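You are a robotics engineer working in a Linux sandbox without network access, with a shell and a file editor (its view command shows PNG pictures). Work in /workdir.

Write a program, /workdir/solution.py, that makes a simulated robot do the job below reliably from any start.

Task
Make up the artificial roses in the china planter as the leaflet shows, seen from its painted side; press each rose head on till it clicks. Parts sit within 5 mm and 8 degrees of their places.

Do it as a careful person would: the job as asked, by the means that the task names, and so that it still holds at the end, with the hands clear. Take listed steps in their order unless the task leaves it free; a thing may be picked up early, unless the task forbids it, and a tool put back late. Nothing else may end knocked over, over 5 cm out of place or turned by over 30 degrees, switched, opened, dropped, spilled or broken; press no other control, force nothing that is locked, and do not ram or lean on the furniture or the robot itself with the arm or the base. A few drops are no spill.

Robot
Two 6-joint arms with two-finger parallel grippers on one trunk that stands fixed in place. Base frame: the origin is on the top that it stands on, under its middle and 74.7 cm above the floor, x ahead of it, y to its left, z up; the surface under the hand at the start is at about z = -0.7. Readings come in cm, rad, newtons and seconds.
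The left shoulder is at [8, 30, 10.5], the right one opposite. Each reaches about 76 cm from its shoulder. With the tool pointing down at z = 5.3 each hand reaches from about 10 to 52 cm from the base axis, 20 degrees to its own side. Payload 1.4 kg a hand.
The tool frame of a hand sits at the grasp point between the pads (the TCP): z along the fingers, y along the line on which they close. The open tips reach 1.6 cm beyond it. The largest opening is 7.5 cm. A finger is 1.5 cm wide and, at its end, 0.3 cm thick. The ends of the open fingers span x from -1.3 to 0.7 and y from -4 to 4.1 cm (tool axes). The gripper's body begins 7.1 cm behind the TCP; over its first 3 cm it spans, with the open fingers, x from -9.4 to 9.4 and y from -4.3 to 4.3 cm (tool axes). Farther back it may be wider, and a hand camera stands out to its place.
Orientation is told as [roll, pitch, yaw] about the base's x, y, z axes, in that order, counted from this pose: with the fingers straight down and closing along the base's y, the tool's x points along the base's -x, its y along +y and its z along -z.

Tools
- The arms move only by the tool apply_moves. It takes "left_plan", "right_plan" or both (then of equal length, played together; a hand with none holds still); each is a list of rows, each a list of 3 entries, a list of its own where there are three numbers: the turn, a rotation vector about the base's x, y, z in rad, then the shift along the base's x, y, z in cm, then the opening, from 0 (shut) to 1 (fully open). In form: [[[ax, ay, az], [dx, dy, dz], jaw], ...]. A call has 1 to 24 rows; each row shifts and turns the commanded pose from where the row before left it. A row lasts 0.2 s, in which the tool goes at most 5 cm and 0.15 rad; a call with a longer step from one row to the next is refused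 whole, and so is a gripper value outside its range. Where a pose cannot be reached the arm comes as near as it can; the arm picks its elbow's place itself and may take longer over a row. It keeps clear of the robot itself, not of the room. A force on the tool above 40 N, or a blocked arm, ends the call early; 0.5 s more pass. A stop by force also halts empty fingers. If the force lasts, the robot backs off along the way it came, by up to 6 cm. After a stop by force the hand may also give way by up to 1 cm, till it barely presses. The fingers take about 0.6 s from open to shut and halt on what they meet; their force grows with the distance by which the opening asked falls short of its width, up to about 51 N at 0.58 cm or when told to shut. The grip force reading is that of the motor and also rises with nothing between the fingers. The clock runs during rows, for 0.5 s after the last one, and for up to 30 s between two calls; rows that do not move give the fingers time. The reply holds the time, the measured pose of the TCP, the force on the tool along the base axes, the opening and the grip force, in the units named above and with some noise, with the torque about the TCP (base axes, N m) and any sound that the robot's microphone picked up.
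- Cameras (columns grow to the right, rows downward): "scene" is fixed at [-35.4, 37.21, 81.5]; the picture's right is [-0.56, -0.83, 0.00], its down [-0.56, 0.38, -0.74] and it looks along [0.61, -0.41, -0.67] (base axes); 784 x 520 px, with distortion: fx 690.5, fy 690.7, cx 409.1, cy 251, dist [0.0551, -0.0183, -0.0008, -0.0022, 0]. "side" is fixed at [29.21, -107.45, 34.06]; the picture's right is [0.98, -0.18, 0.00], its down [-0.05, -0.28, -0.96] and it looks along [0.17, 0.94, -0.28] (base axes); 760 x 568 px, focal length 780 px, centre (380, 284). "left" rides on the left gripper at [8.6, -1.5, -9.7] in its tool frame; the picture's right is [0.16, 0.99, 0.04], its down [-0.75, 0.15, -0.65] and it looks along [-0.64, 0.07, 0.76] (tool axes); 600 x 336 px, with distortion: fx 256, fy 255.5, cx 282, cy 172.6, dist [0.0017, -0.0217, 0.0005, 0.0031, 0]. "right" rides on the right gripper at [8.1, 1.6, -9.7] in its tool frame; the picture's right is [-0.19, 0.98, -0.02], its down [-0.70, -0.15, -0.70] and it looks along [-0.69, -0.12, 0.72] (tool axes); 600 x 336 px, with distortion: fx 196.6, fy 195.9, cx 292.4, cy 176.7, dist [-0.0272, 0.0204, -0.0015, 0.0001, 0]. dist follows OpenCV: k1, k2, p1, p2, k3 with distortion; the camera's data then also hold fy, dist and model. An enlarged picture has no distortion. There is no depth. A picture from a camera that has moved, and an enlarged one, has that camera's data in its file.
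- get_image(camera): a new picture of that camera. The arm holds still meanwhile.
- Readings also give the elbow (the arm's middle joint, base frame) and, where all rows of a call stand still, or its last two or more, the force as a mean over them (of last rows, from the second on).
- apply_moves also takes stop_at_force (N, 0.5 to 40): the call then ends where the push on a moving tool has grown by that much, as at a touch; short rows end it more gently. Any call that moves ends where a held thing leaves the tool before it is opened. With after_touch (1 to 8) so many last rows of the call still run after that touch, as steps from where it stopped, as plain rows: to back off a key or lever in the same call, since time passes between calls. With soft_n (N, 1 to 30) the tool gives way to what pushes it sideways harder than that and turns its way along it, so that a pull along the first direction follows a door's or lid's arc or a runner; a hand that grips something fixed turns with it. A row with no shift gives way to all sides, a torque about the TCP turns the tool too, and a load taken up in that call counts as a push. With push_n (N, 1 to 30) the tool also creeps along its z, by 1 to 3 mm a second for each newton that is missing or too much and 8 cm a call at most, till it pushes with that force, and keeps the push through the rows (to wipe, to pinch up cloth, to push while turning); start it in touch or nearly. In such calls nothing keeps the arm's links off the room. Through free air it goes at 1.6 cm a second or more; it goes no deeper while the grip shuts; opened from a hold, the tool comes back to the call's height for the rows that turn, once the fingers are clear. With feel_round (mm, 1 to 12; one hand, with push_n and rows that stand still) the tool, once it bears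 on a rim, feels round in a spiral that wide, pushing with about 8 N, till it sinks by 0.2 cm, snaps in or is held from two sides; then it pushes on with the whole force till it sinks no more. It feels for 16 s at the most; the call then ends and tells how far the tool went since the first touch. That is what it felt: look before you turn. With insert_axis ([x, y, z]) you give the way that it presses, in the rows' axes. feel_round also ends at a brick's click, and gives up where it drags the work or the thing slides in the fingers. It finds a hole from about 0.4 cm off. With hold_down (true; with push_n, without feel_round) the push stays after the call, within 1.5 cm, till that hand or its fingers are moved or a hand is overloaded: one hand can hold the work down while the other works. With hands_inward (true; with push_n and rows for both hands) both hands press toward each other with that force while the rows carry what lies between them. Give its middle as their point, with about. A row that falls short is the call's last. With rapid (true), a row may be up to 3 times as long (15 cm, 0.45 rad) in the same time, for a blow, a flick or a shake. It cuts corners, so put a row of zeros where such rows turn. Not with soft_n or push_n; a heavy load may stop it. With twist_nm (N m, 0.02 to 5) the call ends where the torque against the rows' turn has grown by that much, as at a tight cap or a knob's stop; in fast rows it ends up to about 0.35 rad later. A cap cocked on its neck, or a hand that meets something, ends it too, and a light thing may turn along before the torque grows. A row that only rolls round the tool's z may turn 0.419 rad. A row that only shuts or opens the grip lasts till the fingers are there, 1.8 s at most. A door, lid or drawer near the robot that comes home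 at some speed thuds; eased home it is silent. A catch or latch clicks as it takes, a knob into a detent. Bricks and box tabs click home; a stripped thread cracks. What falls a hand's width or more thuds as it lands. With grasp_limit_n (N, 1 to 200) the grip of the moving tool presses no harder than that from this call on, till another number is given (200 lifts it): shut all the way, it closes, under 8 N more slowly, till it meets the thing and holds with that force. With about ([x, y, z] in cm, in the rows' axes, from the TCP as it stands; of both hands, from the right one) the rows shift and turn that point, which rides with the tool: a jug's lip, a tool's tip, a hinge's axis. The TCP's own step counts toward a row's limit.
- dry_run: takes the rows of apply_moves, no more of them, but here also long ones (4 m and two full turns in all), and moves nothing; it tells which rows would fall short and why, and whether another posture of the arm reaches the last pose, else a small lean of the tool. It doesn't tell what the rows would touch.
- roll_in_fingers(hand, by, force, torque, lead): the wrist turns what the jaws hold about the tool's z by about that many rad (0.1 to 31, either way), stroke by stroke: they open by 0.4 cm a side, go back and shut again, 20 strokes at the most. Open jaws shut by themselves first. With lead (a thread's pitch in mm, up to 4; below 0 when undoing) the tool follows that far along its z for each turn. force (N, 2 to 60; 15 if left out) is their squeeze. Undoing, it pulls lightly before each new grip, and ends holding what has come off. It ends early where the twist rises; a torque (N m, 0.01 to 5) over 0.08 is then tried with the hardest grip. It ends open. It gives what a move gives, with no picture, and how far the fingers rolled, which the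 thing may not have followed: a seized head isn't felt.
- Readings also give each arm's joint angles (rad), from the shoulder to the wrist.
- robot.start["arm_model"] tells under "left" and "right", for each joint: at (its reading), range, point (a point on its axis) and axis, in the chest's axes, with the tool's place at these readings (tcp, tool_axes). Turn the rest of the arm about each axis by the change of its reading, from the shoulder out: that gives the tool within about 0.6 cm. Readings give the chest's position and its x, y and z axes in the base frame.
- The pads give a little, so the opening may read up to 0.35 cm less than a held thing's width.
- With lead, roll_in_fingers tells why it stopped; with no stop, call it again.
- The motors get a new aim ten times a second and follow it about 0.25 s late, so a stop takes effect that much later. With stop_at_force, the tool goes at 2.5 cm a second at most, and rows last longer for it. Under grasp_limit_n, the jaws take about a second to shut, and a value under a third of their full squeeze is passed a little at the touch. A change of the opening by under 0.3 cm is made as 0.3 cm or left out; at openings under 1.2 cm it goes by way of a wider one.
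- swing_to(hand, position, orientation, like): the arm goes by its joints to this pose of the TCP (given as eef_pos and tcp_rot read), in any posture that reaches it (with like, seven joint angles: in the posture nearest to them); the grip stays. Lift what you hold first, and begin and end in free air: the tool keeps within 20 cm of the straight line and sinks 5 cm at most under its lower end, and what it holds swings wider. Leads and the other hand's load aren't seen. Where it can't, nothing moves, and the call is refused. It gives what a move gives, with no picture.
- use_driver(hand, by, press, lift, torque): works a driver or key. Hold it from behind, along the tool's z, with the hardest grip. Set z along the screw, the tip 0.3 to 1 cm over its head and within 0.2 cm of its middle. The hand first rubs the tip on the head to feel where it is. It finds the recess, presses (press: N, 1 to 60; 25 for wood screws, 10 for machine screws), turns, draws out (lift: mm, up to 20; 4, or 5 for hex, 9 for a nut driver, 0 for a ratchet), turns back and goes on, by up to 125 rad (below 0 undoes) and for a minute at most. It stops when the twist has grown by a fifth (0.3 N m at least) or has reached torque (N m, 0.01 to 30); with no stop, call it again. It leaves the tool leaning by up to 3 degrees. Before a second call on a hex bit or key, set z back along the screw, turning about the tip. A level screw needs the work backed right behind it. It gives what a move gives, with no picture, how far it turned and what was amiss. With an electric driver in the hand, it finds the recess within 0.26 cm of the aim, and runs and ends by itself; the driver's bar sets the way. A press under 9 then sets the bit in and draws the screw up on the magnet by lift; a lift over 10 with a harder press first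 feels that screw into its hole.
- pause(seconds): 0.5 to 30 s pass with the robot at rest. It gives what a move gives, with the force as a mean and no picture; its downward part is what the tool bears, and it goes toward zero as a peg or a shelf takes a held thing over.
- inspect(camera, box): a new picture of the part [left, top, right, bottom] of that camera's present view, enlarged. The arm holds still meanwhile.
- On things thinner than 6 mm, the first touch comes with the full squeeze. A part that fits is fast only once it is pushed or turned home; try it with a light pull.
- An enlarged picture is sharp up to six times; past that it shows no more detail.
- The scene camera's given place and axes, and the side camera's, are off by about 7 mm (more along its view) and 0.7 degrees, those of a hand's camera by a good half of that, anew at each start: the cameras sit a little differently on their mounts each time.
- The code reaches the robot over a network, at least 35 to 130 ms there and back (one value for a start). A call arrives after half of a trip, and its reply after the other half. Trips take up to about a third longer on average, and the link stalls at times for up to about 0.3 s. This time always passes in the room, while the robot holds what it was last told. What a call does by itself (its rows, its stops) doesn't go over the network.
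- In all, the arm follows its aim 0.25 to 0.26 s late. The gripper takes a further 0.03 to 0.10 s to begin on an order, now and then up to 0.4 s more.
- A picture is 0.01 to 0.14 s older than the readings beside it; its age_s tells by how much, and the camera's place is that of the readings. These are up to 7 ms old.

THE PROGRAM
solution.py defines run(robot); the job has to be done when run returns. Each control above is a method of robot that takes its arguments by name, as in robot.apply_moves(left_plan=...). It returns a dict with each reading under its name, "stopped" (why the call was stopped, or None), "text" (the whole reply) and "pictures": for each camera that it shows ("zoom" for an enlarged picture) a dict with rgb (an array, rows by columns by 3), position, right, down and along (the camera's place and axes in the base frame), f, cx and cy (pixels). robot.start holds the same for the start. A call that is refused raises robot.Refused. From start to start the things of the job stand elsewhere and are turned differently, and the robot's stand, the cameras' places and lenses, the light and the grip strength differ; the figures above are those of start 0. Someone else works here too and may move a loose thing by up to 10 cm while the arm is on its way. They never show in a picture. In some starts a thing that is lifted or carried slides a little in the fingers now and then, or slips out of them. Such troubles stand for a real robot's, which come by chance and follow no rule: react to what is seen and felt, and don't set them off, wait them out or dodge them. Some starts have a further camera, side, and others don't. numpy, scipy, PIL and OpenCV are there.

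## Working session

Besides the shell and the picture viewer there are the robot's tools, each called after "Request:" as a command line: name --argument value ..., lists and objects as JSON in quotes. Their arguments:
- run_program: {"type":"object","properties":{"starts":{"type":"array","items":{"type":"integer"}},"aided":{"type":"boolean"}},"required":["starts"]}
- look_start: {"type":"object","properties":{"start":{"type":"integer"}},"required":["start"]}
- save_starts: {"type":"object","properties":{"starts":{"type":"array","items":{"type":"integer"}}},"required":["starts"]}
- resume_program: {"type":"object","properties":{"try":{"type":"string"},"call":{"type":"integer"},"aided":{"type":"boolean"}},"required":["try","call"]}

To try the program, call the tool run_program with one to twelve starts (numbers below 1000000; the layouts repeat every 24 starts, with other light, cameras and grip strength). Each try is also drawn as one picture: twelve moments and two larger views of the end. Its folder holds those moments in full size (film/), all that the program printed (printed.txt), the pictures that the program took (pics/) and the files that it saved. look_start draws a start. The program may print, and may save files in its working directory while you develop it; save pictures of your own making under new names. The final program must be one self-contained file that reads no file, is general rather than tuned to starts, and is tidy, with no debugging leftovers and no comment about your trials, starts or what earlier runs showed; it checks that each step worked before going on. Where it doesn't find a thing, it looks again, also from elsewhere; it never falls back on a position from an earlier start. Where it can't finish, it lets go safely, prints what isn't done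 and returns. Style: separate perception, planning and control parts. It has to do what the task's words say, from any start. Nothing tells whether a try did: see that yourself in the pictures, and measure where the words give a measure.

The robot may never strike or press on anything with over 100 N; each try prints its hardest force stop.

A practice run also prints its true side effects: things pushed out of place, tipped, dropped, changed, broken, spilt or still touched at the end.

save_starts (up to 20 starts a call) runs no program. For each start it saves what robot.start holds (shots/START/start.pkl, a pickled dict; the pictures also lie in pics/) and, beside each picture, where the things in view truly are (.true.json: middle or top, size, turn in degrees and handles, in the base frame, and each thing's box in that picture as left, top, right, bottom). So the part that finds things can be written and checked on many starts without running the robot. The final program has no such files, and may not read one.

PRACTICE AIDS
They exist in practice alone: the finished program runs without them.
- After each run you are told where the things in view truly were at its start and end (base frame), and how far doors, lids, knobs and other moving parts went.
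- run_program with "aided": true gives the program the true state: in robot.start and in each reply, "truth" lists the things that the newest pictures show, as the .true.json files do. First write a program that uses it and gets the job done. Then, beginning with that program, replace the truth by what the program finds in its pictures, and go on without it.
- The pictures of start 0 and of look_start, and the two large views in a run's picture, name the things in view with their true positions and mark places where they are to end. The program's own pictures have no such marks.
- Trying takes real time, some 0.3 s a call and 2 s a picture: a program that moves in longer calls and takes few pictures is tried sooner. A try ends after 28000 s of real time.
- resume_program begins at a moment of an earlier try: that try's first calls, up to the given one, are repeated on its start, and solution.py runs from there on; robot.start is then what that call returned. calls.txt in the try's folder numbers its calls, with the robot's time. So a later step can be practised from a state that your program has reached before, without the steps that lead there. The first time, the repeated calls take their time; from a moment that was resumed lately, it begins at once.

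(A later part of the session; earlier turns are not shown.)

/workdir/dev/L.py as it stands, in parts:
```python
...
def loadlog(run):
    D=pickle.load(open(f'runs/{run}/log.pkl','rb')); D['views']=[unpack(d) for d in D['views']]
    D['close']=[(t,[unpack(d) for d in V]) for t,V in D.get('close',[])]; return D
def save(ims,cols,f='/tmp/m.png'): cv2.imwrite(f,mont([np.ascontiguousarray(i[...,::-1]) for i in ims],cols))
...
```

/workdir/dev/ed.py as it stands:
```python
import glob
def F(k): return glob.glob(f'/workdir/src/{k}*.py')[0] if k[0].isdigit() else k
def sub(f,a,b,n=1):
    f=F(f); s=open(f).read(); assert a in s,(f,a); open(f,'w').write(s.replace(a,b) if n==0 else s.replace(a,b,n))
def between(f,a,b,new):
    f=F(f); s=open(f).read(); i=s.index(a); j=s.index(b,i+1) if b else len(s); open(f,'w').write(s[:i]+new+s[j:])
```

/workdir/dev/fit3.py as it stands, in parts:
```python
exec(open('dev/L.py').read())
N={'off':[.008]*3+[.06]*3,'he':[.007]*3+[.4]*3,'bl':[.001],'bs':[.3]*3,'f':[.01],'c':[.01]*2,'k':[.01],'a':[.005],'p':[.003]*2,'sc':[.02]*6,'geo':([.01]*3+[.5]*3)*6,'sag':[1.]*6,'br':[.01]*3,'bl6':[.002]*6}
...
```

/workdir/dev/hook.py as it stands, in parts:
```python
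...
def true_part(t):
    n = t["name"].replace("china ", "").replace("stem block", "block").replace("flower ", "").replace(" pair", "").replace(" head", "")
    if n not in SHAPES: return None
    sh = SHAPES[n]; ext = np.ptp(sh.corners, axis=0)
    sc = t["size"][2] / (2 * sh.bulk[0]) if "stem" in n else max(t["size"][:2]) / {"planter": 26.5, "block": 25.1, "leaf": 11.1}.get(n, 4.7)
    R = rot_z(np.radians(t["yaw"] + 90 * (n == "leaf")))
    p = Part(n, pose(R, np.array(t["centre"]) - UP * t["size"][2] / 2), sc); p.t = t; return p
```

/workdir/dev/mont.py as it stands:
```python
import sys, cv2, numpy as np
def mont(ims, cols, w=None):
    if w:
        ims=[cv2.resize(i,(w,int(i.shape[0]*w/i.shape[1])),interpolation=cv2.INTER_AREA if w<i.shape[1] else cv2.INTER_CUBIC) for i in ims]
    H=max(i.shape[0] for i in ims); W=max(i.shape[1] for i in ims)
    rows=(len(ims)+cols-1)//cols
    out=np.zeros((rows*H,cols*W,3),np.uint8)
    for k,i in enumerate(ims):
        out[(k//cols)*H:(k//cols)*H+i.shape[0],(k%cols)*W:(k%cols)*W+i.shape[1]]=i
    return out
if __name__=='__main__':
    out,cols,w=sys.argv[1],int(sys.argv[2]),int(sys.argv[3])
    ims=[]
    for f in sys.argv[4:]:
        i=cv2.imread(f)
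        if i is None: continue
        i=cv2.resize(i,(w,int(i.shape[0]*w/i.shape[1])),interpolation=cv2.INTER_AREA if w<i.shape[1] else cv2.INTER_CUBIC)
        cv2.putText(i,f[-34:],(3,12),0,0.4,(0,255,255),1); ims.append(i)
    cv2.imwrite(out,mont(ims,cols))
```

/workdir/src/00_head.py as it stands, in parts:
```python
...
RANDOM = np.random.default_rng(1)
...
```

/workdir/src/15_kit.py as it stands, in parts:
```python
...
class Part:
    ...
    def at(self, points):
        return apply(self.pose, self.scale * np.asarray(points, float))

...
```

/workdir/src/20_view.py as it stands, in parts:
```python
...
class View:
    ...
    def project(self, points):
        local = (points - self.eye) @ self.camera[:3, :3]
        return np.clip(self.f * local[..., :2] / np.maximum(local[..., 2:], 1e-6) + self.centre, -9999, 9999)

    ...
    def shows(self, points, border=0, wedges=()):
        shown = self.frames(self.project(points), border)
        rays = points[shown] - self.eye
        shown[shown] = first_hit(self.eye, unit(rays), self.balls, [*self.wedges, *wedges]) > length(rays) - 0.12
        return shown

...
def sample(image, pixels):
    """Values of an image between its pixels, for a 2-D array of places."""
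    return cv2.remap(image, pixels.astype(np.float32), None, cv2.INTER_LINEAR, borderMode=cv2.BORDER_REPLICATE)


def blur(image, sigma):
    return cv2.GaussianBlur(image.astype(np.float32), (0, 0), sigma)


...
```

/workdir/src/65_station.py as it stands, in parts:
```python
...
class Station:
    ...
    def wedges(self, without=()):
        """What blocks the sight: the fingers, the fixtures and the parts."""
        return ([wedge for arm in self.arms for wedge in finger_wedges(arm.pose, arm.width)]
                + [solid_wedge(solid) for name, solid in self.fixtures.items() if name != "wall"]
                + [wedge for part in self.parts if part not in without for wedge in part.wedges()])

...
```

View /tmp/m.png

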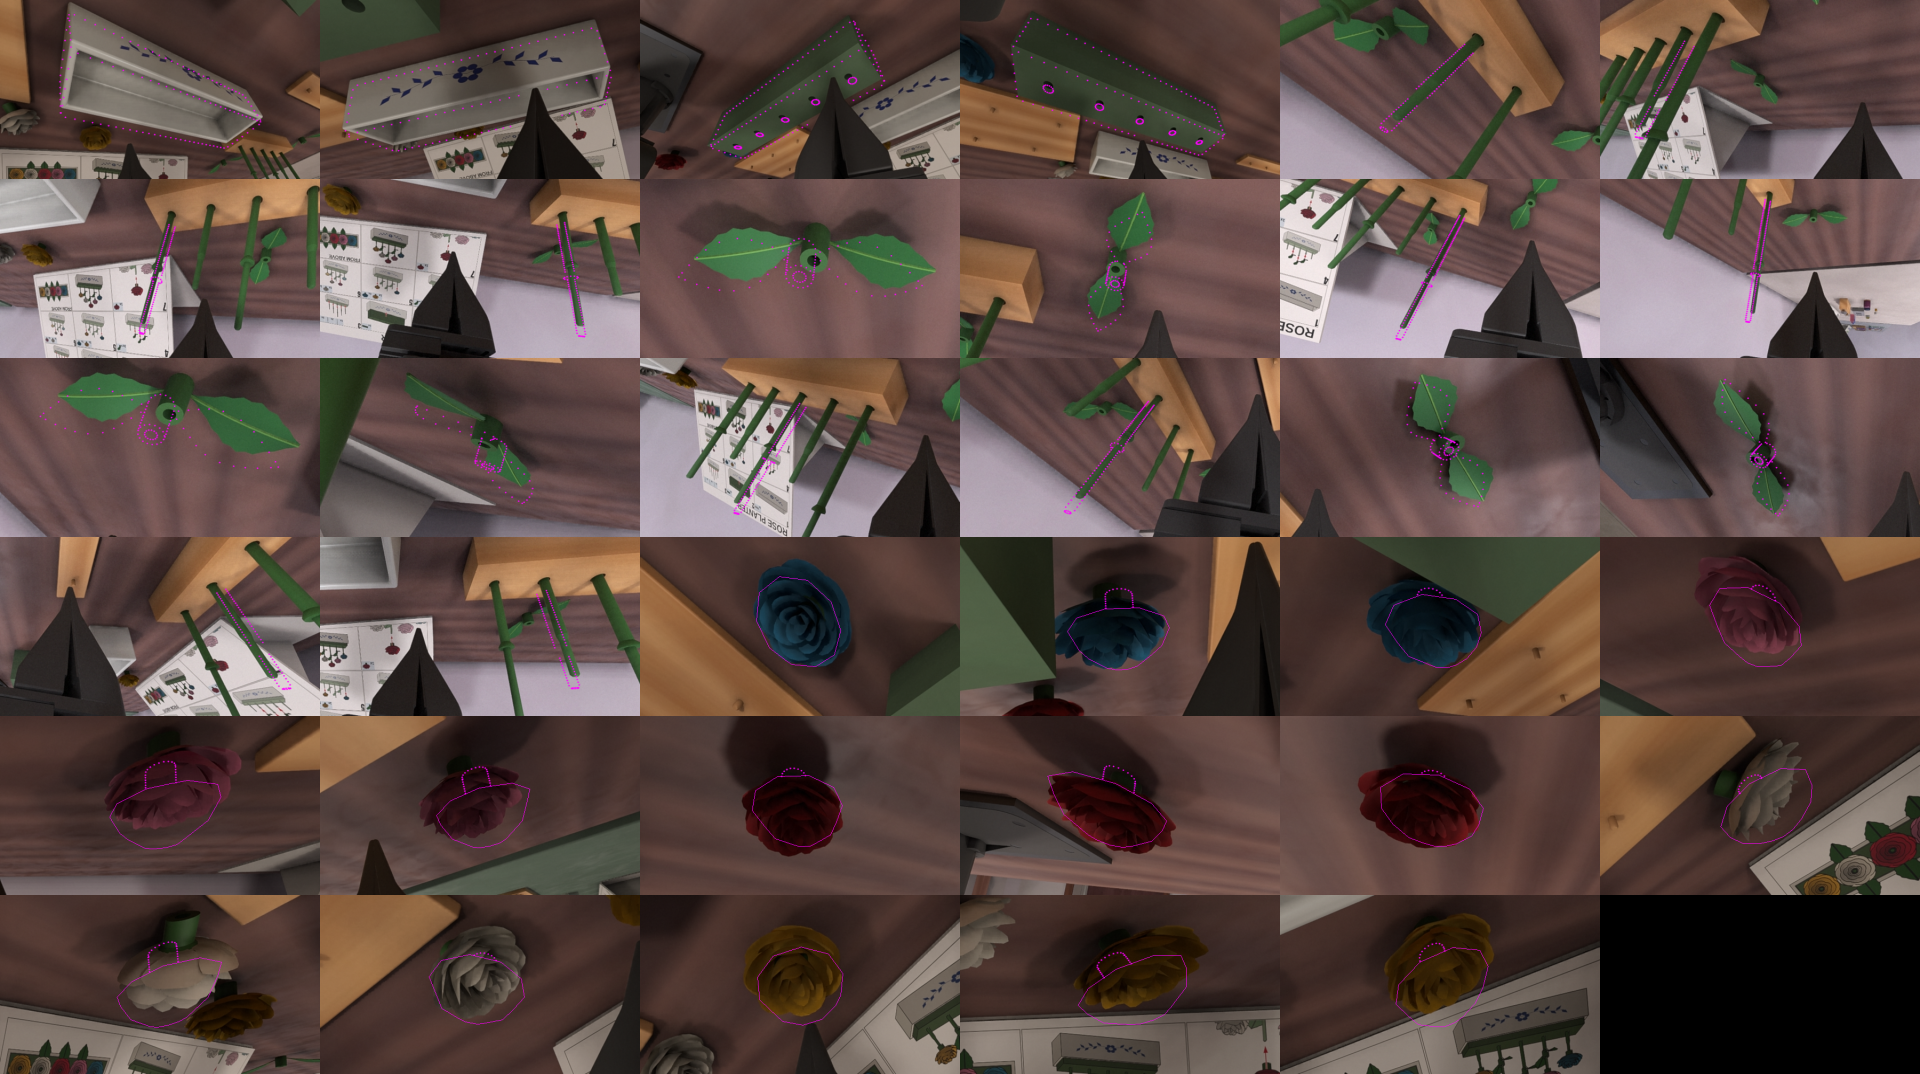

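Request:
run_program --starts '[48,49,50,51,53,57,58,61,62,65,67,70]' --aided true

```text
start 48: the program ran to its end; ended at 286 s after 191 calls; force stops 0; side effects: none; picture: runs/027_start48/film.png
truly, at the start (base frame, cm): china planter middle [39.2, -20.8, 2.2], turned -81.0 degrees; stem block middle [23.0, -24.7, 2.4], turned -71.0 degrees; short flower stem middle [40.9, 13.1, 5.7], turned -80.0 degrees; medium flower stem middle [42.4, 5.0, 7.4], turned -80.0 degrees; leaf pair middle [50.2, 3.3, 0.2], turned -171.0 degrees; long flower stem middle [39.2, 21.3, 9.1], turned -80.0 degrees; leaf pair middle [14.9, 14.4, 0.2], turned 76.0 degrees; medium flower stem middle [40.2, 17.2, 7.4], turned -80.0 degrees; leaf pair middle [24.5, 30.1, 0.2], turned -115.0 degrees; short flower stem middle [41.6, 9.1, 5.7], turned -80.0 degrees; yellow rose head middle [50.1, -20.1, 1.0], turned 112.0 degrees; white rose head middle [63.2, -41.9, 1.0], turned 136.0 degrees; blue rose head middle [34.6, -36.6, 1.0], turned 9.0 degrees; red rose head middle [56.5, -33.3, 1.0], turned 170.0 degrees; pink rose head middle [31.6, -48.1, 1.0], turned -133.0 degrees; rose planter leaflet middle [67.7, -8.5, 13.1], turned -79.0 degrees
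truly, at the end (base frame, cm): china planter middle [39.2, -20.8, 2.2], turned -81.0 degrees; stem block middle [23.0, -24.7, 2.4], turned -71.0 degrees; short flower stem middle [40.9, 13.1, 5.7], turned -80.0 degrees; medium flower stem middle [42.4, 5.0, 7.4], turned -80.0 degrees; leaf pair middle [50.2, 3.3, 0.2], turned -171.0 degrees; long flower stem middle [39.2, 21.3, 9.1], turned -80.0 degrees; leaf pair middle [14.9, 14.4, 0.2], turned 76.0 degrees; medium flower stem middle [40.2, 17.2, 7.4], turned -80.0 degrees; leaf pair middle [24.5, 30.1, 0.2], turned -115.0 degrees; short flower stem middle [41.6, 9.1, 5.7], turned -80.0 degrees; yellow rose head middle [50.1, -20.1, 1.0], turned 112.0 degrees; white rose head middle [63.2, -41.9, 1.0], turned 136.0 degrees; blue rose head middle [34.6, -36.6, 1.0], turned 9.0 degrees; red rose head middle [56.5, -33.3, 1.0], turned 170.0 degrees; pink rose head middle [31.6, -48.1, 1.0], turned -133.0 degrees

start 49: the program ran to its end; ended at 286 s after 191 calls; force stops 0; side effects: none; picture: runs/027_start49/film.png
truly, at the start (base frame, cm): china planter middle [40.8, -10.1, 2.9], turned 99.0 degrees; stem block middle [22.2, -16.3, 3.1], turned -89.0 degrees; short flower stem middle [45.5, 20.7, 6.6], turned -92.0 degrees; medium flower stem middle [45.1, 7.9, 8.3], turned -92.0 degrees; leaf pair middle [28.5, 31.4, 0.9], turned 156.0 degrees; long flower stem middle [45.3, 25.0, 10.0], turned -92.0 degrees; leaf pair middle [24.2, 0.5, 0.9], turned 91.0 degrees; medium flower stem middle [45.3, 16.5, 8.3], turned -92.0 degrees; leaf pair middle [12.5, 0.8, 0.9], turned -179.0 degrees; short flower stem middle [45.2, 12.2, 6.6], turned -92.0 degrees; yellow rose head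 middle [12.1, -42.8, 1.7], turned -178.0 degrees; white rose head middle [36.1, -30.8, 1.7], turned -56.0 degrees; blue rose head middle [18.9, -35.2, 1.7], turned 160.0 degrees; red rose head middle [50.5, -33.0, 1.7], turned 24.0 degrees; pink rose head middle [36.7, -43.0, 2.7], turned -128.0 degrees; rose planter leaflet middle [66.2, -18.4, 13.4], turned -92.0 degrees
truly, at the end (base frame, cm): china planter middle [40.8, -10.1, 2.9], turned 99.0 degrees; stem block middle [22.2, -16.3, 3.1], turned -89.0 degrees; short flower stem middle [45.5, 20.7, 6.6], turned -92.0 degrees; medium flower stem middle [45.1, 7.9, 8.3], turned -92.0 degrees; leaf pair middle [28.5, 31.4, 0.9], turned 156.0 degrees; long flower stem middle [45.3, 25.0, 10.0], turned -92.0 degrees; leaf pair middle [24.2, 0.5, 0.9], turned 91.0 degrees; medium flower stem middle [45.3, 16.5, 8.3], turned -92.0 degrees; leaf pair middle [12.5, 0.8, 0.9], turned -179.0 degrees; short flower stem middle [45.2, 12.2, 6.6], turned -92.0 degrees; yellow rose head middle [12.1, -42.8, 1.7], turned -178.0 degrees; white rose head middle [36.1, -30.8, 1.7], turned -56.0 degrees; blue rose head middle [18.9, -35.2, 1.7], turned 160.0 degrees; red rose head middle [50.5, -33.0, 1.7], turned 24.0 degrees; pink rose head middle [36.7, -43.0, 2.7], turned -128.0 degrees

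start 50: the program ran to its end; ended at 275 s after 178 calls; force stops 0; side effects: none; picture: runs/027_start50/film.png
truly, at the start (base frame, cm): china planter middle [36.4, -1.9, 2.6], turned -97.0 degrees; stem block middle [20.1, -16.9, 2.7], turned -118.0 degrees; short flower stem middle [43.2, 9.7, 5.9], turned -90.0 degrees; medium flower stem middle [43.2, 21.5, 7.5], turned -90.0 degrees; leaf pair middle [48.6, 8.9, 0.7], turned -15.0 degrees; long flower stem middle [42.9, 25.4, 9.1], turned -90.0 degrees; leaf pair middle [18.4, 14.2, 0.7], turned -142.0 degrees; medium flower stem middle [43.2, 13.6, 7.5], turned -90.0 degrees; leaf pair middle [26.0, 36.9, 0.7], turned -82.0 degrees; short flower stem middle [43.2, 17.5, 5.9], turned -90.0 degrees; blue rose head middle [39.5, -49.5, 2.4], turned -38.0 degrees; yellow rose head middle [15.3, -36.6, 1.5], turned -121.0 degrees; white rose head middle [44.7, -28.2, 1.5], turned -9.0 degrees; red rose head middle [34.7, -35.7, 2.4], turned -149.0 degrees; pink rose head middle [46.7, -59.8, 1.5], turned -97.0 degrees; rose planter leaflet middle [64.1, -8.9, 13.6], turned -91.0 degrees
truly, at the end (base frame, cm): china planter middle [36.4, -1.9, 2.6], turned -97.0 degrees; stem block middle [20.1, -16.9, 2.7], turned -118.0 degrees; short flower stem middle [43.2, 9.7, 5.9], turned -90.0 degrees; medium flower stem middle [43.2, 21.5, 7.5], turned -90.0 degrees; leaf pair middle [48.6, 8.9, 0.7], turned -15.0 degrees; long flower stem middle [42.9, 25.4, 9.1], turned -90.0 degrees; leaf pair middle [18.4, 14.2, 0.7], turned -142.0 degrees; medium flower stem middle [43.2, 13.6, 7.5], turned -90.0 degrees; leaf pair middle [26.0, 36.9, 0.7], turned -82.0 degrees; short flower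 stem middle [43.2, 17.5, 5.9], turned -90.0 degrees; blue rose head middle [39.5, -49.5, 2.4], turned -38.0 degrees; yellow rose head middle [15.3, -36.6, 1.5], turned -121.0 degrees; white rose head middle [44.7, -28.2, 1.5], turned -9.0 degrees; red rose head middle [34.7, -35.7, 2.4], turned -149.0 degrees; pink rose head middle [46.7, -59.8, 1.5], turned -97.0 degrees

start 51: the program ran to its end; ended at 283 s after 193 calls; force stops 0; side effects: none; picture: runs/027_start51/film.png
truly, at the start (base frame, cm): china planter middle [40.7, -20.7, 2.5], turned -82.0 degrees; stem block middle [26.8, -23.5, 2.7], turned 82.0 degrees; short flower stem middle [37.9, 15.5, 6.3], turned -77.0 degrees; medium flower stem middle [39.8, 6.7, 8.1], turned -77.0 degrees; leaf pair middle [18.9, -6.4, 0.4], turned -80.0 degrees; long flower stem middle [36.6, 19.8, 9.9], turned -77.0 degrees; leaf pair middle [21.5, 25.2, 0.4], turned -69.0 degrees; medium flower stem middle [40.8, 2.4, 8.1], turned -77.0 degrees; leaf pair middle [49.7, -10.3, 0.4], turned -153.0 degrees; short flower stem middle [38.8, 11.1, 6.3], turned -77.0 degrees; blue rose head middle [48.3, -40.1, 2.3], turned -7.0 degrees; pink rose head middle [23.3, -41.8, 1.2], turned -22.0 degrees; red rose head middle [31.0, -66.0, 1.2], turned 122.0 degrees; yellow rose head middle [65.9, -42.6, 1.2], turned 86.0 degrees; white rose head middle [27.1, -53.4, 1.2], turned 47.0 degrees
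truly, at the end (base frame, cm): china planter middle [40.7, -20.7, 2.5], turned -82.0 degrees; stem block middle [26.8, -23.5, 2.7], turned 82.0 degrees; short flower stem middle [37.9, 15.5, 6.3], turned -77.0 degrees; medium flower stem middle [39.8, 6.7, 8.1], turned -77.0 degrees; leaf pair middle [18.9, -6.4, 0.4], turned -80.0 degrees; long flower stem middle [36.6, 19.8, 9.9], turned -77.0 degrees; leaf pair middle [21.5, 25.2, 0.4], turned -69.0 degrees; medium flower stem middle [40.8, 2.4, 8.1], turned -77.0 degrees; leaf pair middle [49.7, -10.3, 0.4], turned -153.0 degrees; short flower stem middle [38.8, 11.1, 6.3], turned -77.0 degrees; blue rose head middle [48.3, -40.1, 2.3], turned -7.0 degrees; pink rose head middle [23.3, -41.8, 1.2], turned -22.0 degrees; red rose head middle [31.0, -66.0, 1.2], turned 122.0 degrees; yellow rose head middle [65.9, -42.6, 1.2], turned 86.0 degrees; white rose head middle [27.1, -53.4, 1.2], turned 47.0 degrees

start 53: the program ran to its end; ended at 283 s after 189 calls; force stops 0; side effects: none; picture: runs/027_start53/film.png
truly, at the start (base frame, cm): china planter middle [37.8, -24.8, 2.0], turned -93.0 degrees; stem block middle [17.5, -21.3, 2.2], turned -86.0 degrees; short flower stem middle [41.7, 12.5, 5.5], turned -90.0 degrees; medium flower stem middle [41.8, 0.4, 7.1], turned -90.0 degrees; leaf pair middle [35.0, 7.4, 0.1], turned 166.0 degrees; long flower stem middle [41.4, 16.6, 8.8], turned -90.0 degrees; leaf pair middle [25.3, -6.2, 0.1], turned -101.0 degrees; medium flower stem middle [41.7, 8.3, 7.1], turned -90.0 degrees; leaf pair middle [18.5, 3.2, 0.1], turned 104.0 degrees; short flower stem middle [41.8, 4.4, 5.5], turned -90.0 degrees; yellow rose head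 middle [9.7, -52.1, 0.9], turned -131.0 degrees; white rose head middle [55.7, -62.5, 0.9], turned 150.0 degrees; blue rose head middle [51.6, -52.2, 0.9], turned 117.0 degrees; red rose head middle [29.5, -67.0, 0.9], turned -169.0 degrees; pink rose head middle [47.0, -30.3, 0.9], turned 33.0 degrees; rose planter leaflet middle [63.3, -20.7, 13.5], turned -92.0 degrees
truly, at the end (base frame, cm): china planter middle [37.8, -24.8, 2.0], turned -93.0 degrees; stem block middle [17.5, -21.3, 2.2], turned -86.0 degrees; short flower stem middle [41.7, 12.5, 5.5], turned -90.0 degrees; medium flower stem middle [41.8, 0.4, 7.1], turned -90.0 degrees; leaf pair middle [35.0, 7.4, 0.1], turned 166.0 degrees; long flower stem middle [41.4, 16.6, 8.8], turned -90.0 degrees; leaf pair middle [25.3, -6.2, 0.1], turned -101.0 degrees; medium flower stem middle [41.7, 8.3, 7.1], turned -90.0 degrees; leaf pair middle [18.5, 3.2, 0.1], turned 104.0 degrees; short flower stem middle [41.8, 4.4, 5.5], turned -90.0 degrees; yellow rose head middle [9.7, -52.1, 0.9], turned -131.0 degrees; white rose head middle [55.7, -62.5, 0.9], turned 150.0 degrees; blue rose head middle [51.6, -52.2, 0.9], turned 117.0 degrees; red rose head middle [29.5, -67.0, 0.9], turned -169.0 degrees; pink rose head middle [47.0, -30.3, 0.9], turned 33.0 degrees

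start 57: the program ran to its end; ended at 260 s after 187 calls; force stops 0; side effects: none; picture: runs/027_start57/film.png
truly, at the start (base frame, cm): china planter middle [48.2, 18.9, 2.3], turned -89.0 degrees; stem block middle [31.2, 24.0, 2.5], turned 79.0 degrees; short flower stem middle [50.7, 55.2, 6.0], turned -96.0 degrees; medium flower stem middle [49.7, 46.7, 7.7], turned -96.0 degrees; leaf pair middle [41.6, 64.2, 0.3], turned -73.0 degrees; long flower stem middle [50.8, 59.4, 9.4], turned -96.0 degrees; leaf pair middle [14.4, 41.2, 0.3], turned -133.0 degrees; medium flower stem middle [50.2, 50.9, 7.7], turned -96.0 degrees; leaf pair middle [35.3, 46.4, 1.3], turned -92.0 degrees; short flower stem middle [49.2, 42.5, 6.0], turned -96.0 degrees; blue rose head middle [49.6, -8.0, 1.2], turned 128.0 degrees; pink rose head middle [39.5, -3.3, 2.2], turned -100.0 degrees; red rose head middle [35.7, -29.4, 1.2], turned -8.0 degrees; yellow rose head middle [41.1, -16.3, 2.2], turned 134.0 degrees; white rose head middle [25.2, -3.0, 1.2], turned -59.0 degrees
truly, at the end (base frame, cm): china planter middle [48.2, 18.9, 2.3], turned -89.0 degrees; stem block middle [31.2, 24.0, 2.5], turned 79.0 degrees; short flower stem middle [50.7, 55.2, 6.0], turned -96.0 degrees; medium flower stem middle [49.7, 46.7, 7.7], turned -96.0 degrees; leaf pair middle [41.6, 64.2, 0.3], turned -73.0 degrees; long flower stem middle [50.8, 59.4, 9.4], turned -96.0 degrees; leaf pair middle [14.4, 41.2, 0.3], turned -133.0 degrees; medium flower stem middle [50.2, 50.9, 7.7], turned -96.0 degrees; leaf pair middle [35.3, 46.4, 1.3], turned -92.0 degrees; short flower stem middle [49.2, 42.5, 6.0], turned -96.0 degrees; blue rose head middle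 [49.6, -8.0, 1.2], turned 128.0 degrees; pink rose head middle [39.5, -3.3, 2.2], turned -100.0 degrees; red rose head middle [35.7, -29.4, 1.2], turned -8.0 degrees; yellow rose head middle [41.1, -16.3, 2.2], turned 134.0 degrees; white rose head middle [25.2, -3.0, 1.2], turned -59.0 degrees

start 58: the program ran to its end; ended at 293 s after 195 calls; force stops 0; side effects: none; picture: runs/027_start58/film.png
truly, at the start (base frame, cm): china planter middle [43.8, -1.7, 2.9], turned 84.0 degrees; stem block middle [16.8, -11.4, 3.1], turned 90.0 degrees; short flower stem middle [43.2, 30.4, 6.7], turned -95.0 degrees; medium flower stem middle [42.5, 21.7, 8.4], turned -95.0 degrees; leaf pair middle [49.2, 20.4, 0.9], turned -27.0 degrees; long flower stem middle [43.3, 34.8, 10.2], turned -95.0 degrees; leaf pair middle [31.3, 35.2, 1.9], turned 78.0 degrees; medium flower stem middle [42.9, 26.0, 8.4], turned -95.0 degrees; leaf pair middle [30.3, 3.8, 0.9], turned -90.0 degrees; short flower stem middle [42.2, 17.3, 6.7], turned -95.0 degrees; blue rose head middle [39.5, -47.6, 1.7], turned -32.0 degrees; pink rose head middle [31.9, -33.1, 2.8], turned -162.0 degrees; red rose head middle [27.5, -39.5, 2.8], turned 31.0 degrees; yellow rose head middle [29.9, -3.7, 1.7], turned -20.0 degrees; white rose head middle [46.0, -35.1, 1.7], turned -61.0 degrees; rose planter leaflet middle [62.9, -4.6, 12.9], turned -92.0 degrees
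truly, at the end (base frame, cm): china planter middle [43.8, -1.7, 2.9], turned 84.0 degrees; stem block middle [16.8, -11.4, 3.1], turned 90.0 degrees; short flower stem middle [43.2, 30.4, 6.7], turned -95.0 degrees; medium flower stem middle [42.5, 21.7, 8.4], turned -95.0 degrees; leaf pair middle [49.2, 20.4, 0.9], turned -27.0 degrees; long flower stem middle [43.3, 34.8, 10.2], turned -95.0 degrees; leaf pair middle [31.3, 35.2, 1.9], turned 78.0 degrees; medium flower stem middle [42.9, 26.0, 8.4], turned -95.0 degrees; leaf pair middle [30.3, 3.8, 0.9], turned -90.0 degrees; short flower stem middle [42.2, 17.3, 6.7], turned -95.0 degrees; blue rose head middle [39.5, -47.6, 1.7], turned -32.0 degrees; pink rose head middle [31.9, -33.1, 2.8], turned -162.0 degrees; red rose head middle [27.5, -39.5, 2.8], turned 31.0 degrees; yellow rose head middle [29.9, -3.7, 1.7], turned -20.0 degrees; white rose head middle [45.3, -31.5, 1.7], turned 83.0 degrees

start 61: the program ran to its end; ended at 306 s after 201 calls; force stops 0; side effects: none; picture: runs/027_start61/film.png
truly, at the start (base frame, cm): china planter middle [34.7, 10.6, 2.7], turned -42.0 degrees; stem block middle [12.4, 5.9, 2.9], turned 108.0 degrees; short flower stem middle [34.1, 31.6, 6.6], turned -76.0 degrees; medium flower stem middle [30.9, 44.6, 8.4], turned -76.0 degrees; leaf pair middle [31.7, 57.7, 0.7], turned -18.0 degrees; long flower stem middle [29.5, 48.5, 10.2], turned -75.0 degrees; leaf pair middle [37.6, 35.0, 0.6], turned -168.0 degrees; medium flower stem middle [33.0, 35.9, 8.4], turned -76.0 degrees; leaf pair middle [18.3, 40.7, 1.7], turned 28.0 degrees; short flower stem middle [32.0, 40.3, 6.6], turned -76.0 degrees; blue rose head middle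 [55.5, -8.0, 1.5], turned 158.0 degrees; yellow rose head middle [42.3, -40.0, 1.5], turned 80.0 degrees; white rose head middle [36.3, -14.0, 2.5], turned -89.0 degrees; red rose head middle [23.3, -21.8, 1.5], turned -98.0 degrees; pink rose head middle [52.4, -32.0, 1.5], turned 68.0 degrees
truly, at the end (base frame, cm): china planter middle [34.7, 10.6, 2.7], turned -42.0 degrees; stem block middle [12.4, 5.9, 2.9], turned 108.0 degrees; short flower stem middle [34.1, 31.6, 6.6], turned -76.0 degrees; medium flower stem middle [30.9, 44.6, 8.4], turned -76.0 degrees; leaf pair middle [31.7, 57.7, 0.7], turned -18.0 degrees; long flower stem middle [29.5, 48.5, 10.2], turned -75.0 degrees; leaf pair middle [37.6, 35.0, 0.6], turned -168.0 degrees; medium flower stem middle [33.0, 35.9, 8.4], turned -76.0 degrees; leaf pair middle [18.3, 40.7, 1.7], turned 28.0 degrees; short flower stem middle [32.0, 40.3, 6.6], turned -76.0 degrees; blue rose head middle [55.5, -8.0, 1.5], turned 158.0 degrees; yellow rose head middle [42.3, -40.0, 1.5], turned 80.0 degrees; white rose head middle [36.3, -14.0, 2.5], turned -89.0 degrees; red rose head middle [23.3, -21.8, 1.5], turned -98.0 degrees; pink rose head middle [52.4, -32.0, 1.5], turned 68.0 degrees; rose planter leaflet middle [57.9, 22.1, 13.7], turned -82.0 degrees

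start 62: the program ran to its end; ended at 294 s after 193 calls; force stops 0; side effects: none; picture: runs/027_start62/film.png
truly, at the start (base frame, cm): china planter middle [28.5, 19.4, 2.1], turned -96.0 degrees; stem block middle [13.4, -12.6, 2.3], turned 109.0 degrees; short flower stem middle [27.8, 50.0, 5.5], turned -81.0 degrees; medium flower stem middle [29.7, 38.4, 7.1], turned -81.0 degrees; leaf pair middle [38.2, 55.0, 0.3], turned -143.0 degrees; long flower stem middle [26.9, 53.8, 8.7], turned -81.0 degrees; leaf pair middle [17.2, 21.5, 0.3], turned -153.0 degrees; medium flower stem middle [28.4, 46.1, 7.1], turned -81.0 degrees; leaf pair middle [20.4, 44.6, 0.3], turned 101.0 degrees; short flower stem middle [29.1, 42.3, 5.5], turned -81.0 degrees; yellow rose head middle [51.8, -4.0, 1.1], turned 75.0 degrees; blue rose head middle [38.2, -2.1, 1.1], turned 34.0 degrees; red rose head middle [43.2, -30.6, 1.1], turned 29.0 degrees; white rose head middle [49.8, -16.3, 1.1], turned 174.0 degrees; pink rose head middle [7.9, 8.8, 1.1], turned 71.0 degrees
truly, at the end (base frame, cm): china planter middle [28.5, 19.4, 2.1], turned -96.0 degrees; stem block middle [13.4, -12.6, 2.3], turned 109.0 degrees; short flower stem middle [27.8, 50.0, 5.5], turned -81.0 degrees; medium flower stem middle [29.7, 38.4, 7.1], turned -81.0 degrees; leaf pair middle [38.2, 55.0, 0.3], turned -143.0 degrees; long flower stem middle [26.9, 53.8, 8.7], turned -81.0 degrees; leaf pair middle [17.2, 21.5, 0.3], turned -153.0 degrees; medium flower stem middle [28.4, 46.1, 7.1], turned -81.0 degrees; leaf pair middle [20.4, 44.6, 0.3], turned 101.0 degrees; short flower stem middle [29.1, 42.3, 5.5], turned -81.0 degrees; yellow rose head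 middle [51.8, -4.0, 1.1], turned 75.0 degrees; blue rose head middle [38.2, -2.1, 1.1], turned 34.0 degrees; red rose head middle [43.2, -30.6, 1.1], turned 29.0 degrees; white rose head middle [49.8, -16.3, 1.1], turned 174.0 degrees; pink rose head middle [7.9, 8.8, 1.1], turned 71.0 degrees; rose planter leaflet middle [54.8, 28.0, 12.5], turned -83.0 degrees

start 65: the program ran to its end; ended at 291 s after 205 calls; force stops 0; side effects: none; picture: runs/027_start65/film.png
truly, at the start (base frame, cm): china planter middle [45.3, -18.5, 2.8], turned -99.0 degrees; stem block middle [23.4, -16.0, 3.1], turned 115.0 degrees; short flower stem middle [45.6, 16.0, 6.7], turned -96.0 degrees; medium flower stem middle [44.2, 2.5, 8.5], turned -96.0 degrees; leaf pair middle [60.7, 11.2, 0.7], turned 3.0 degrees; long flower stem middle [45.8, 20.5, 10.4], turned -96.0 degrees; leaf pair middle [39.7, 29.3, 0.7], turned 111.0 degrees; medium flower stem middle [45.1, 11.5, 8.5], turned -96.0 degrees; leaf pair middle [29.6, 3.7, 1.8], turned -89.0 degrees; short flower stem middle [44.6, 7.0, 6.7], turned -96.0 degrees; blue rose head middle [13.3, -51.4, 1.6], turned 108.0 degrees; pink rose head middle [33.3, -45.2, 2.7], turned 116.0 degrees; white rose head middle [19.0, -35.9, 1.6], turned -111.0 degrees; yellow rose head middle [29.4, -33.2, 1.6], turned 29.0 degrees; red rose head middle [33.6, -60.1, 2.7], turned -65.0 degrees; rose planter leaflet middle [62.7, -20.7, 13.3], turned -95.0 degrees
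truly, at the end (base frame, cm): china planter middle [45.3, -18.5, 2.8], turned -99.0 degrees; stem block middle [23.4, -16.0, 3.1], turned 115.0 degrees; short flower stem middle [45.6, 16.0, 6.7], turned -96.0 degrees; medium flower stem middle [44.2, 2.5, 8.5], turned -96.0 degrees; leaf pair middle [60.7, 11.2, 0.7], turned 3.0 degrees; long flower stem middle [45.8, 20.5, 10.4], turned -96.0 degrees; leaf pair middle [39.7, 29.3, 0.7], turned 111.0 degrees; medium flower stem middle [45.1, 11.5, 8.5], turned -96.0 degrees; leaf pair middle [29.6, 3.7, 1.8], turned -89.0 degrees; short flower stem middle [44.6, 7.0, 6.7], turned -96.0 degrees; blue rose head middle [13.3, -51.4, 1.6], turned 108.0 degrees; pink rose head middle [33.3, -45.2, 2.7], turned 116.0 degrees; white rose head middle [19.0, -35.9, 1.6], turned -111.0 degrees; yellow rose head middle [29.4, -33.2, 1.6], turned 29.0 degrees; red rose head middle [33.6, -60.1, 2.7], turned -65.0 degrees

start 67: the program ran to its end; ended at 287 s after 192 calls; force stops 0; side effects: none; picture: runs/027_start67/film.png
truly, at the start (base frame, cm): china planter middle [41.3, 12.8, 2.0], turned -88.0 degrees; stem block middle [9.6, -2.3, 2.2], turned 76.0 degrees; short flower stem middle [47.8, 43.9, 5.4], turned -97.0 degrees; medium flower stem middle [46.8, 35.9, 7.1], turned -97.0 degrees; leaf pair middle [28.1, 50.7, 0.1], turned -31.0 degrees; long flower stem middle [48.8, 47.3, 8.7], turned -112.0 degrees; leaf pair middle [23.9, 36.8, 0.1], turned -14.0 degrees; medium flower stem middle [47.3, 39.9, 7.1], turned -97.0 degrees; leaf pair middle [29.3, 25.1, 0.1], turned 158.0 degrees; short flower stem middle [46.3, 31.9, 5.4], turned -97.0 degrees; blue rose head middle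 [25.5, -39.0, 0.9], turned -14.0 degrees; pink rose head middle [45.1, -10.6, 0.9], turned -76.0 degrees; white rose head middle [54.7, -12.3, 0.9], turned 167.0 degrees; yellow rose head middle [46.9, -29.4, 0.9], turned -45.0 degrees; red rose head middle [37.8, -19.3, 1.8], turned -62.0 degrees
truly, at the end (base frame, cm): china planter middle [41.3, 12.8, 2.0], turned -88.0 degrees; stem block middle [9.6, -2.3, 2.2], turned 76.0 degrees; short flower stem middle [47.8, 43.9, 5.4], turned -97.0 degrees; medium flower stem middle [46.8, 35.9, 7.1], turned -97.0 degrees; leaf pair middle [28.1, 50.7, 0.1], turned -31.0 degrees; long flower stem middle [48.8, 47.3, 8.7], turned -112.0 degrees; leaf pair middle [23.9, 36.8, 0.1], turned -14.0 degrees; medium flower stem middle [47.3, 39.9, 7.1], turned -97.0 degrees; leaf pair middle [29.3, 25.1, 0.1], turned 158.0 degrees; short flower stem middle [46.3, 31.9, 5.4], turned -97.0 degrees; blue rose head middle [25.5, -39.0, 0.9], turned -14.0 degrees; pink rose head middle [45.1, -10.6, 0.9], turned -76.0 degrees; white rose head middle [54.7, -12.3, 0.9], turned 167.0 degrees; yellow rose head middle [46.9, -29.4, 0.9], turned -45.0 degrees; red rose head middle [37.8, -19.3, 1.8], turned -62.0 degrees

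start 70: the program ran to its end; ended at 272 s after 196 calls; force stops 0; side effects: none; picture: runs/027_start70/film.png
truly, at the start (base frame, cm): china planter middle [44.0, -17.6, 2.1], turned -69.0 degrees; stem block middle [28.8, -24.6, 2.3], turned -84.0 degrees; short flower stem middle [40.2, 1.3, 5.8], turned -76.0 degrees; medium flower stem middle [37.0, 13.6, 7.5], turned -76.0 degrees; leaf pair middle [10.6, -13.0, 0.1], turned -54.0 degrees; long flower stem middle [35.7, 17.7, 9.2], turned -76.0 degrees; leaf pair middle [41.4, 25.2, 0.1], turned 45.0 degrees; medium flower stem middle [38.1, 9.5, 7.5], turned -76.0 degrees; leaf pair middle [15.9, -1.5, 0.1], turned 114.0 degrees; short flower stem middle [39.2, 5.4, 5.8], turned -76.0 degrees; blue rose head middle [59.4, -41.0, 1.0], turned 12.0 degrees; pink rose head middle [67.8, -42.0, 1.0], turned 151.0 degrees; red rose head middle [49.9, -53.3, 2.0], turned -169.0 degrees; white rose head middle [38.8, -38.8, 1.0], turned -143.0 degrees; yellow rose head middle [27.7, -43.4, 1.0], turned -104.0 degrees
truly, at the end (base frame, cm): china planter middle [44.0, -17.6, 2.1], turned -69.0 degrees; stem block middle [28.8, -24.6, 2.3], turned -84.0 degrees; short flower stem middle [40.2, 1.3, 5.8], turned -76.0 degrees; medium flower stem middle [37.0, 13.6, 7.5], turned -76.0 degrees; leaf pair middle [10.6, -13.0, 0.1], turned -54.0 degrees; long flower stem middle [35.7, 17.7, 9.2], turned -76.0 degrees; leaf pair middle [41.4, 25.2, 0.1], turned 45.0 degrees; medium flower stem middle [38.1, 9.5, 7.5], turned -76.0 degrees; leaf pair middle [15.9, -1.5, 0.1], turned 114.0 degrees; short flower stem middle [39.2, 5.4, 5.8], turned -76.0 degrees; blue rose head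 middle [59.4, -41.0, 1.0], turned 12.0 degrees; pink rose head middle [67.8, -42.0, 1.0], turned 151.0 degrees; red rose head middle [49.9, -53.3, 2.0], turned -169.0 degrees; white rose head middle [38.8, -38.8, 1.0], turned -143.0 degrees; yellow rose head middle [27.7, -43.4, 1.0], turned -104.0 degrees
```

```bash
cd /workdir
grep -h "misfit\|skipped" runs/027*/notes.txt | cut -c1-60 | awk 'NR%1==0' | tr '\n' ';' | cut -c1-1800; echo
cat > /tmp/a.py <<'E'
exec(open('dev/L.py').read())
runs=sorted(os.path.basename(d) for d in glob.glob('runs/02[67]*'))
ims=[];ims2=[]
col={'red':(255,0,0),'pink':(255,100,255),'yellow':(230,200,0),'blue':(0,80,255),'white':(120,120,120),'planter':(0,0,0),'block':(0,120,120),'leaf':(0,220,0),'stem':(100,140,0)}
for r in runs:
    D=loadlog(r); W={h:np.median(f.reshape(-1,3),0) for h,f in D['flats'].items()}
    print(r,W['left'],W['right'],end=' | ')
    im=np.full((400,400,3),255,np.uint8); X=lambda c:np.clip(np.c_[150+100*np.log((c[:,0])/(c[:,1])),150-100*np.log(c[:,2]/c[:,1])].astype(int),0,399)
    for k in range(50,400,50): im[k]=im[:,k]=230 if k!=150 else 150
    for v in D['views']:
        P=np.c_[RANDOM.uniform([10,-60],[55,40],(400,2)),np.zeros(400)]; P=P[v.shows(P,0,[w for t in D['T'] if true_part(t) for w in true_part(t).wedges()])]
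        if len(P): u=X(sample(blur(v.rgb,1),v.project(P)[None])[0]/W[v.hand]+.02); im[u[:,1],u[:,0]]=(255,190,150)
    for t,V in D['close']:
        p=true_part(t); k=p.name.split()[0] if p.kind=='rose' else p.kind
        for v in V:
            C=list(p.shape.clouds.values())[-1]; P=p.at(C); 
            if p.kind=='rose': P=p.middle+.6*(P-p.middle)
            P=P[v.shows(P)]
            if not len(P): continue
            c=sample(blur(v.rgb,1),v.project(P)[None])[0]/W[v.hand]+.02
            if p.kind in('leaf','stem','block'): c=c[c[:,1]>c[:,0]]
            u=X(c); im[u[:,1],u[:,0]]=col[k]; im[u[:,1]-1,u[:,0]]=col[k]
    cv2.putText(im,r[4:],(5,390),0,.5,(0,0,0)); ims.append(im)
save([i[70:,20:380] for i in ims],5)
E
python3 /tmp/a.py
```

```text
[52|3|38] misfit [0.54 0.94 1.  ] 14 [-0.87  4.24  2.37  5.2;[166|5|117] misfit [0.51 1.2  1.57] 22 [ 0.48  3.11  5.25  2;[58|3|38] misfit [0.44 0.58 0.81] 13 [ -1.8    7.81   0.99  ;[175|5|117] misfit [0.55 0.89 1.06] 21 [ -1.85  10.34  -5.9 ;[46|3|38] misfit [0.4  0.62 0.65] 14 [  0.38   1.58   2.76  ;[140|5|108] skipped no free way for the right arm;[140|5|108] skipped no free way for the right arm;[140|5|108] skipped no free way for the right arm;[141|5|108] skipped no free way for the right arm;[141|6|108] skipped no free way for the right arm;[141|6|108] skipped no free way for the right arm;[141|6|108] skipped no free way for the right arm;[142|6|108] skipped no free way for the right arm;[142|7|108] skipped no free way for the right arm;[142|7|108] skipped no free way for the right arm;[143|7|108] skipped no free way for the right arm;[143|8|108] skipped no free way for the right arm;[147|8|109] misfit [0.54 0.88 0.89] 18 [  0.21   0.16   3.07;[215|10|149] skipped no free way for the right arm;[215|11|149] skipped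 no free way for the right arm;[221|11|152] skipped no free way for the right arm;[225|11|154] skipped no free way for the right arm;[228|12|156] skipped no free way for the right arm;[232|12|158] skipped no free way for the right arm;[239|13|162] skipped no free way for the right arm;[242|13|164] skipped no free way for the right arm;[247|13|166] skipped no free way for the right arm;[250|14|168] skipped no free way for the right arm;[253|14|170] skipped no free way for the right arm;[258|14|172] skipped no free way for the right arm;[258|15|172] skipped no free way for the right arm;[262|15|174] skipped no free way for the right arm;[59|3|38] misfit [0.48 0.82 0.91] 14 [  4.22   2.11  -1.47 -;[183|5|120] misfit [0.65 1.04 1.81] 22 [ 2.6   5.52 -3.72 -

026_start32 [181. 169. 161.] [196. 191. 187.] | 026_start45 [206. 197. 198.] [157. 145. 135.] | 027_start48 [209. 191. 189.] [192. 179. 180.] | 027_start49 [198. 184. 180.] [210. 189. 180.] | 027_start50 [197. 187. 165.] [221. 211. 183.] | 027_start51 [243. 224. 209.] [223. 211. 198.] | 027_start53 [214. 191. 170.] [215. 198. 176.] | 027_start57 [195. 186. 176.] [180. 175. 170.] | 027_start58 [202. 196. 196.] [238. 230. 225.] | 027_start61 [180. 156. 148.] [154. 143. 139.] | 027_start62 [182. 176. 176.] [179. 172. 171.] | 027_start65 [159. 146. 143.] [197. 181. 171.] | 027_start67 [232. 208. 195.] [226. 212. 201.] | 027_start70 [174. 153. 136.] [190. 170. 155.] | 
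```

View /tmp/m.png

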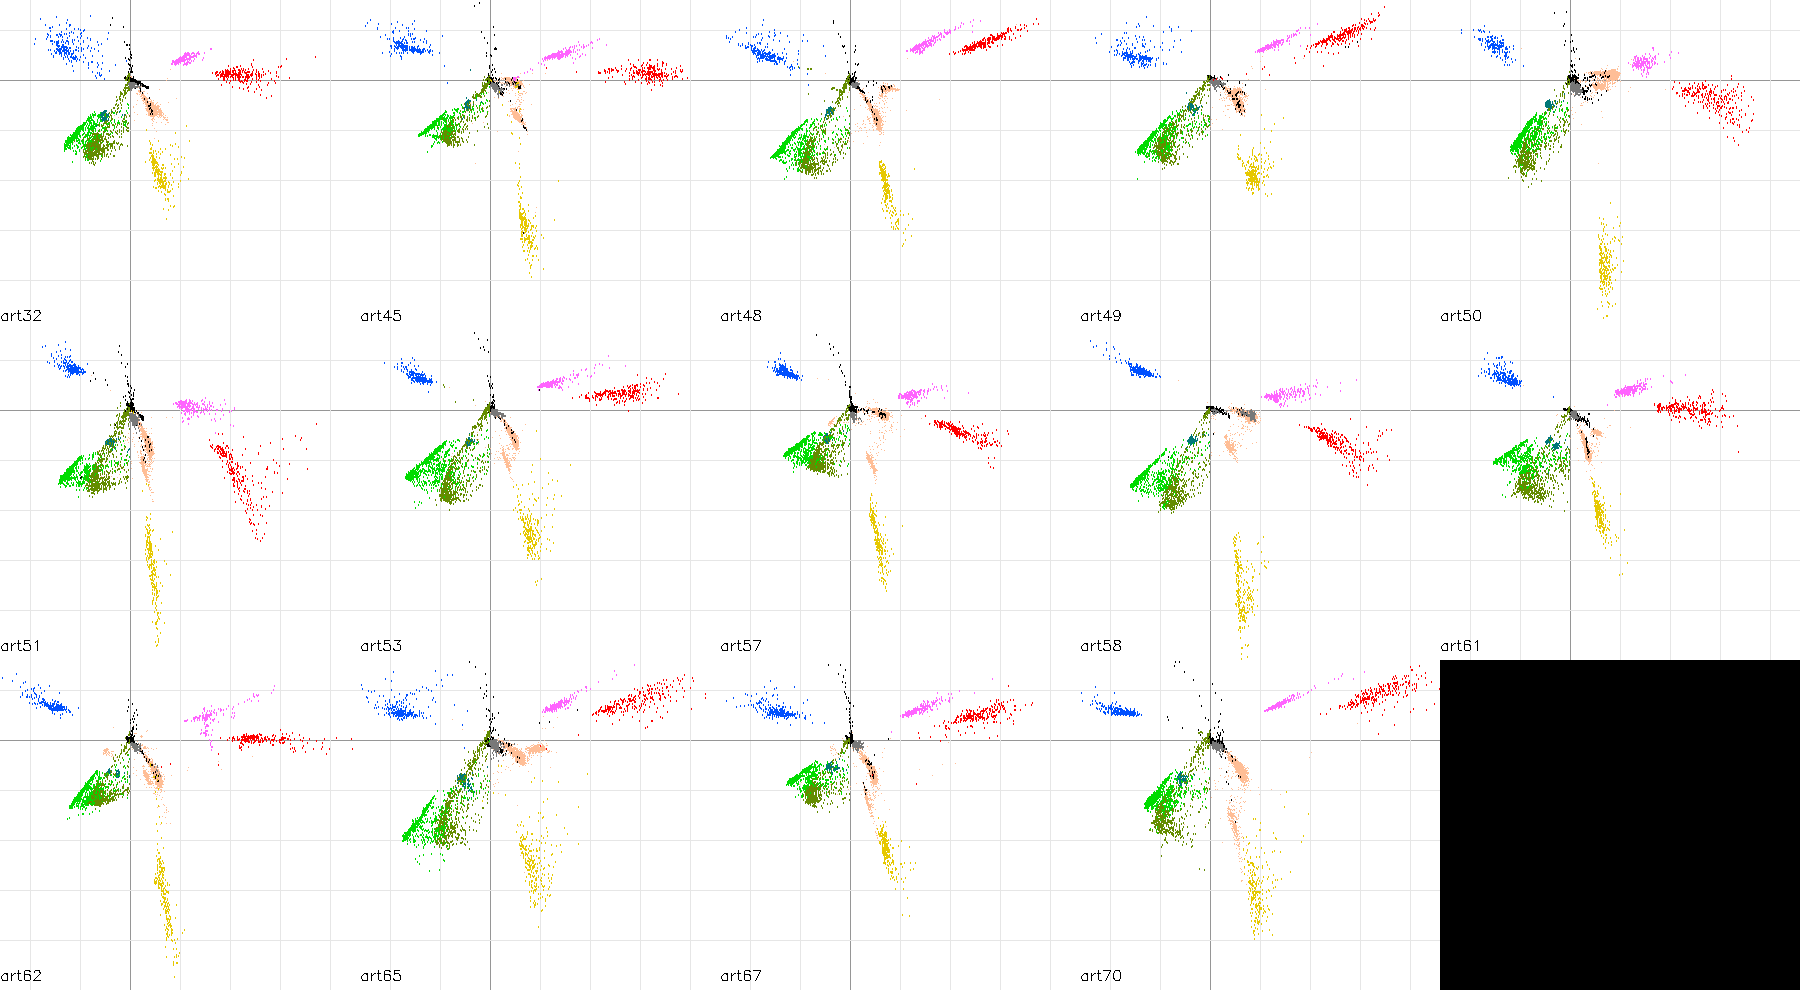

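```bash
cd /workdir && head -12 runs/027_start50/notes.txt | cut -c1-150; sed -n 88,112p runs/027_start50/calls.txt | cut -c1-130; ls runs/027_start50/film; grep -c skipped runs/027*/notes.txt | tr '\n' ' '; python3 dev/mont.py /tmp/m.png 3 600 $(ls runs/027_start50/film/* | sed -n '7p;9p;11p')
```

```text
[46|3|38] misfit [0.4  0.62 0.65] 14 [  0.38   1.58   2.76   6.    -4.79 -32.23] [-0.78  1.93 -2.3  60.58 -6.92 13.38]
[46|3|38] cal
[122|4|99] surveyed 39
[122|4|99] 15
[140|5|108] skipped no free way for the right arm
[140|5|108] skipped no free way for the right arm
[140|5|108] skipped no free way for the right arm
[141|5|108] skipped no free way for the right arm
[141|6|108] skipped no free way for the right arm
[141|6|108] skipped no free way for the right arm
[141|6|108] skipped no free way for the right arm
[142|6|108] skipped no free way for the right arm
88 118.4 s inspect
89 120.6 s apply_moves
90 120.7 s inspect
91 120.7 s inspect
92 123.3 s apply_moves
93 123.3 s inspect
94 123.4 s inspect
95 128.2 s apply_moves
96 128.2 s inspect
97 128.3 s inspect
98 128.3 s inspect
99 131.7 s apply_moves
100 134.2 s apply_moves
101 134.2 s inspect
102 137.8 s apply_moves
103 137.8 s inspect
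104 142.7 s apply_moves
105 142.7 s inspect
106 147.2 s apply_moves
107 147.3 s inspect
108 149.9 s apply_moves
109 154.5 s apply_moves
110 158.2 s apply_moves
111 158.2 s inspect
112 161.1 s apply_moves
00_0s.png
01_18s.png
02_41s.png
03_60s.png
04_78s.png
05_98s.png
06_110s.png
07_138s.png
08_167s.png
09_201s.png
10_238s.png
11_275s.png
runs/027_start48/notes.txt:0 runs/027_start49/notes.txt:0 runs/027_start50/notes.txt:26 runs/027_start51/notes.txt:0 runs/027_start53/notes.txt:0 runs/027_start57/notes.txt:0 runs/027_start58/notes.txt:0 runs/027_start61/notes.txt:1 runs/027_start62/notes.txt:2 runs/027_start65/notes.txt:0 runs/027_start67/notes.txt:0 runs/027_start70/notes.txt:0 
```

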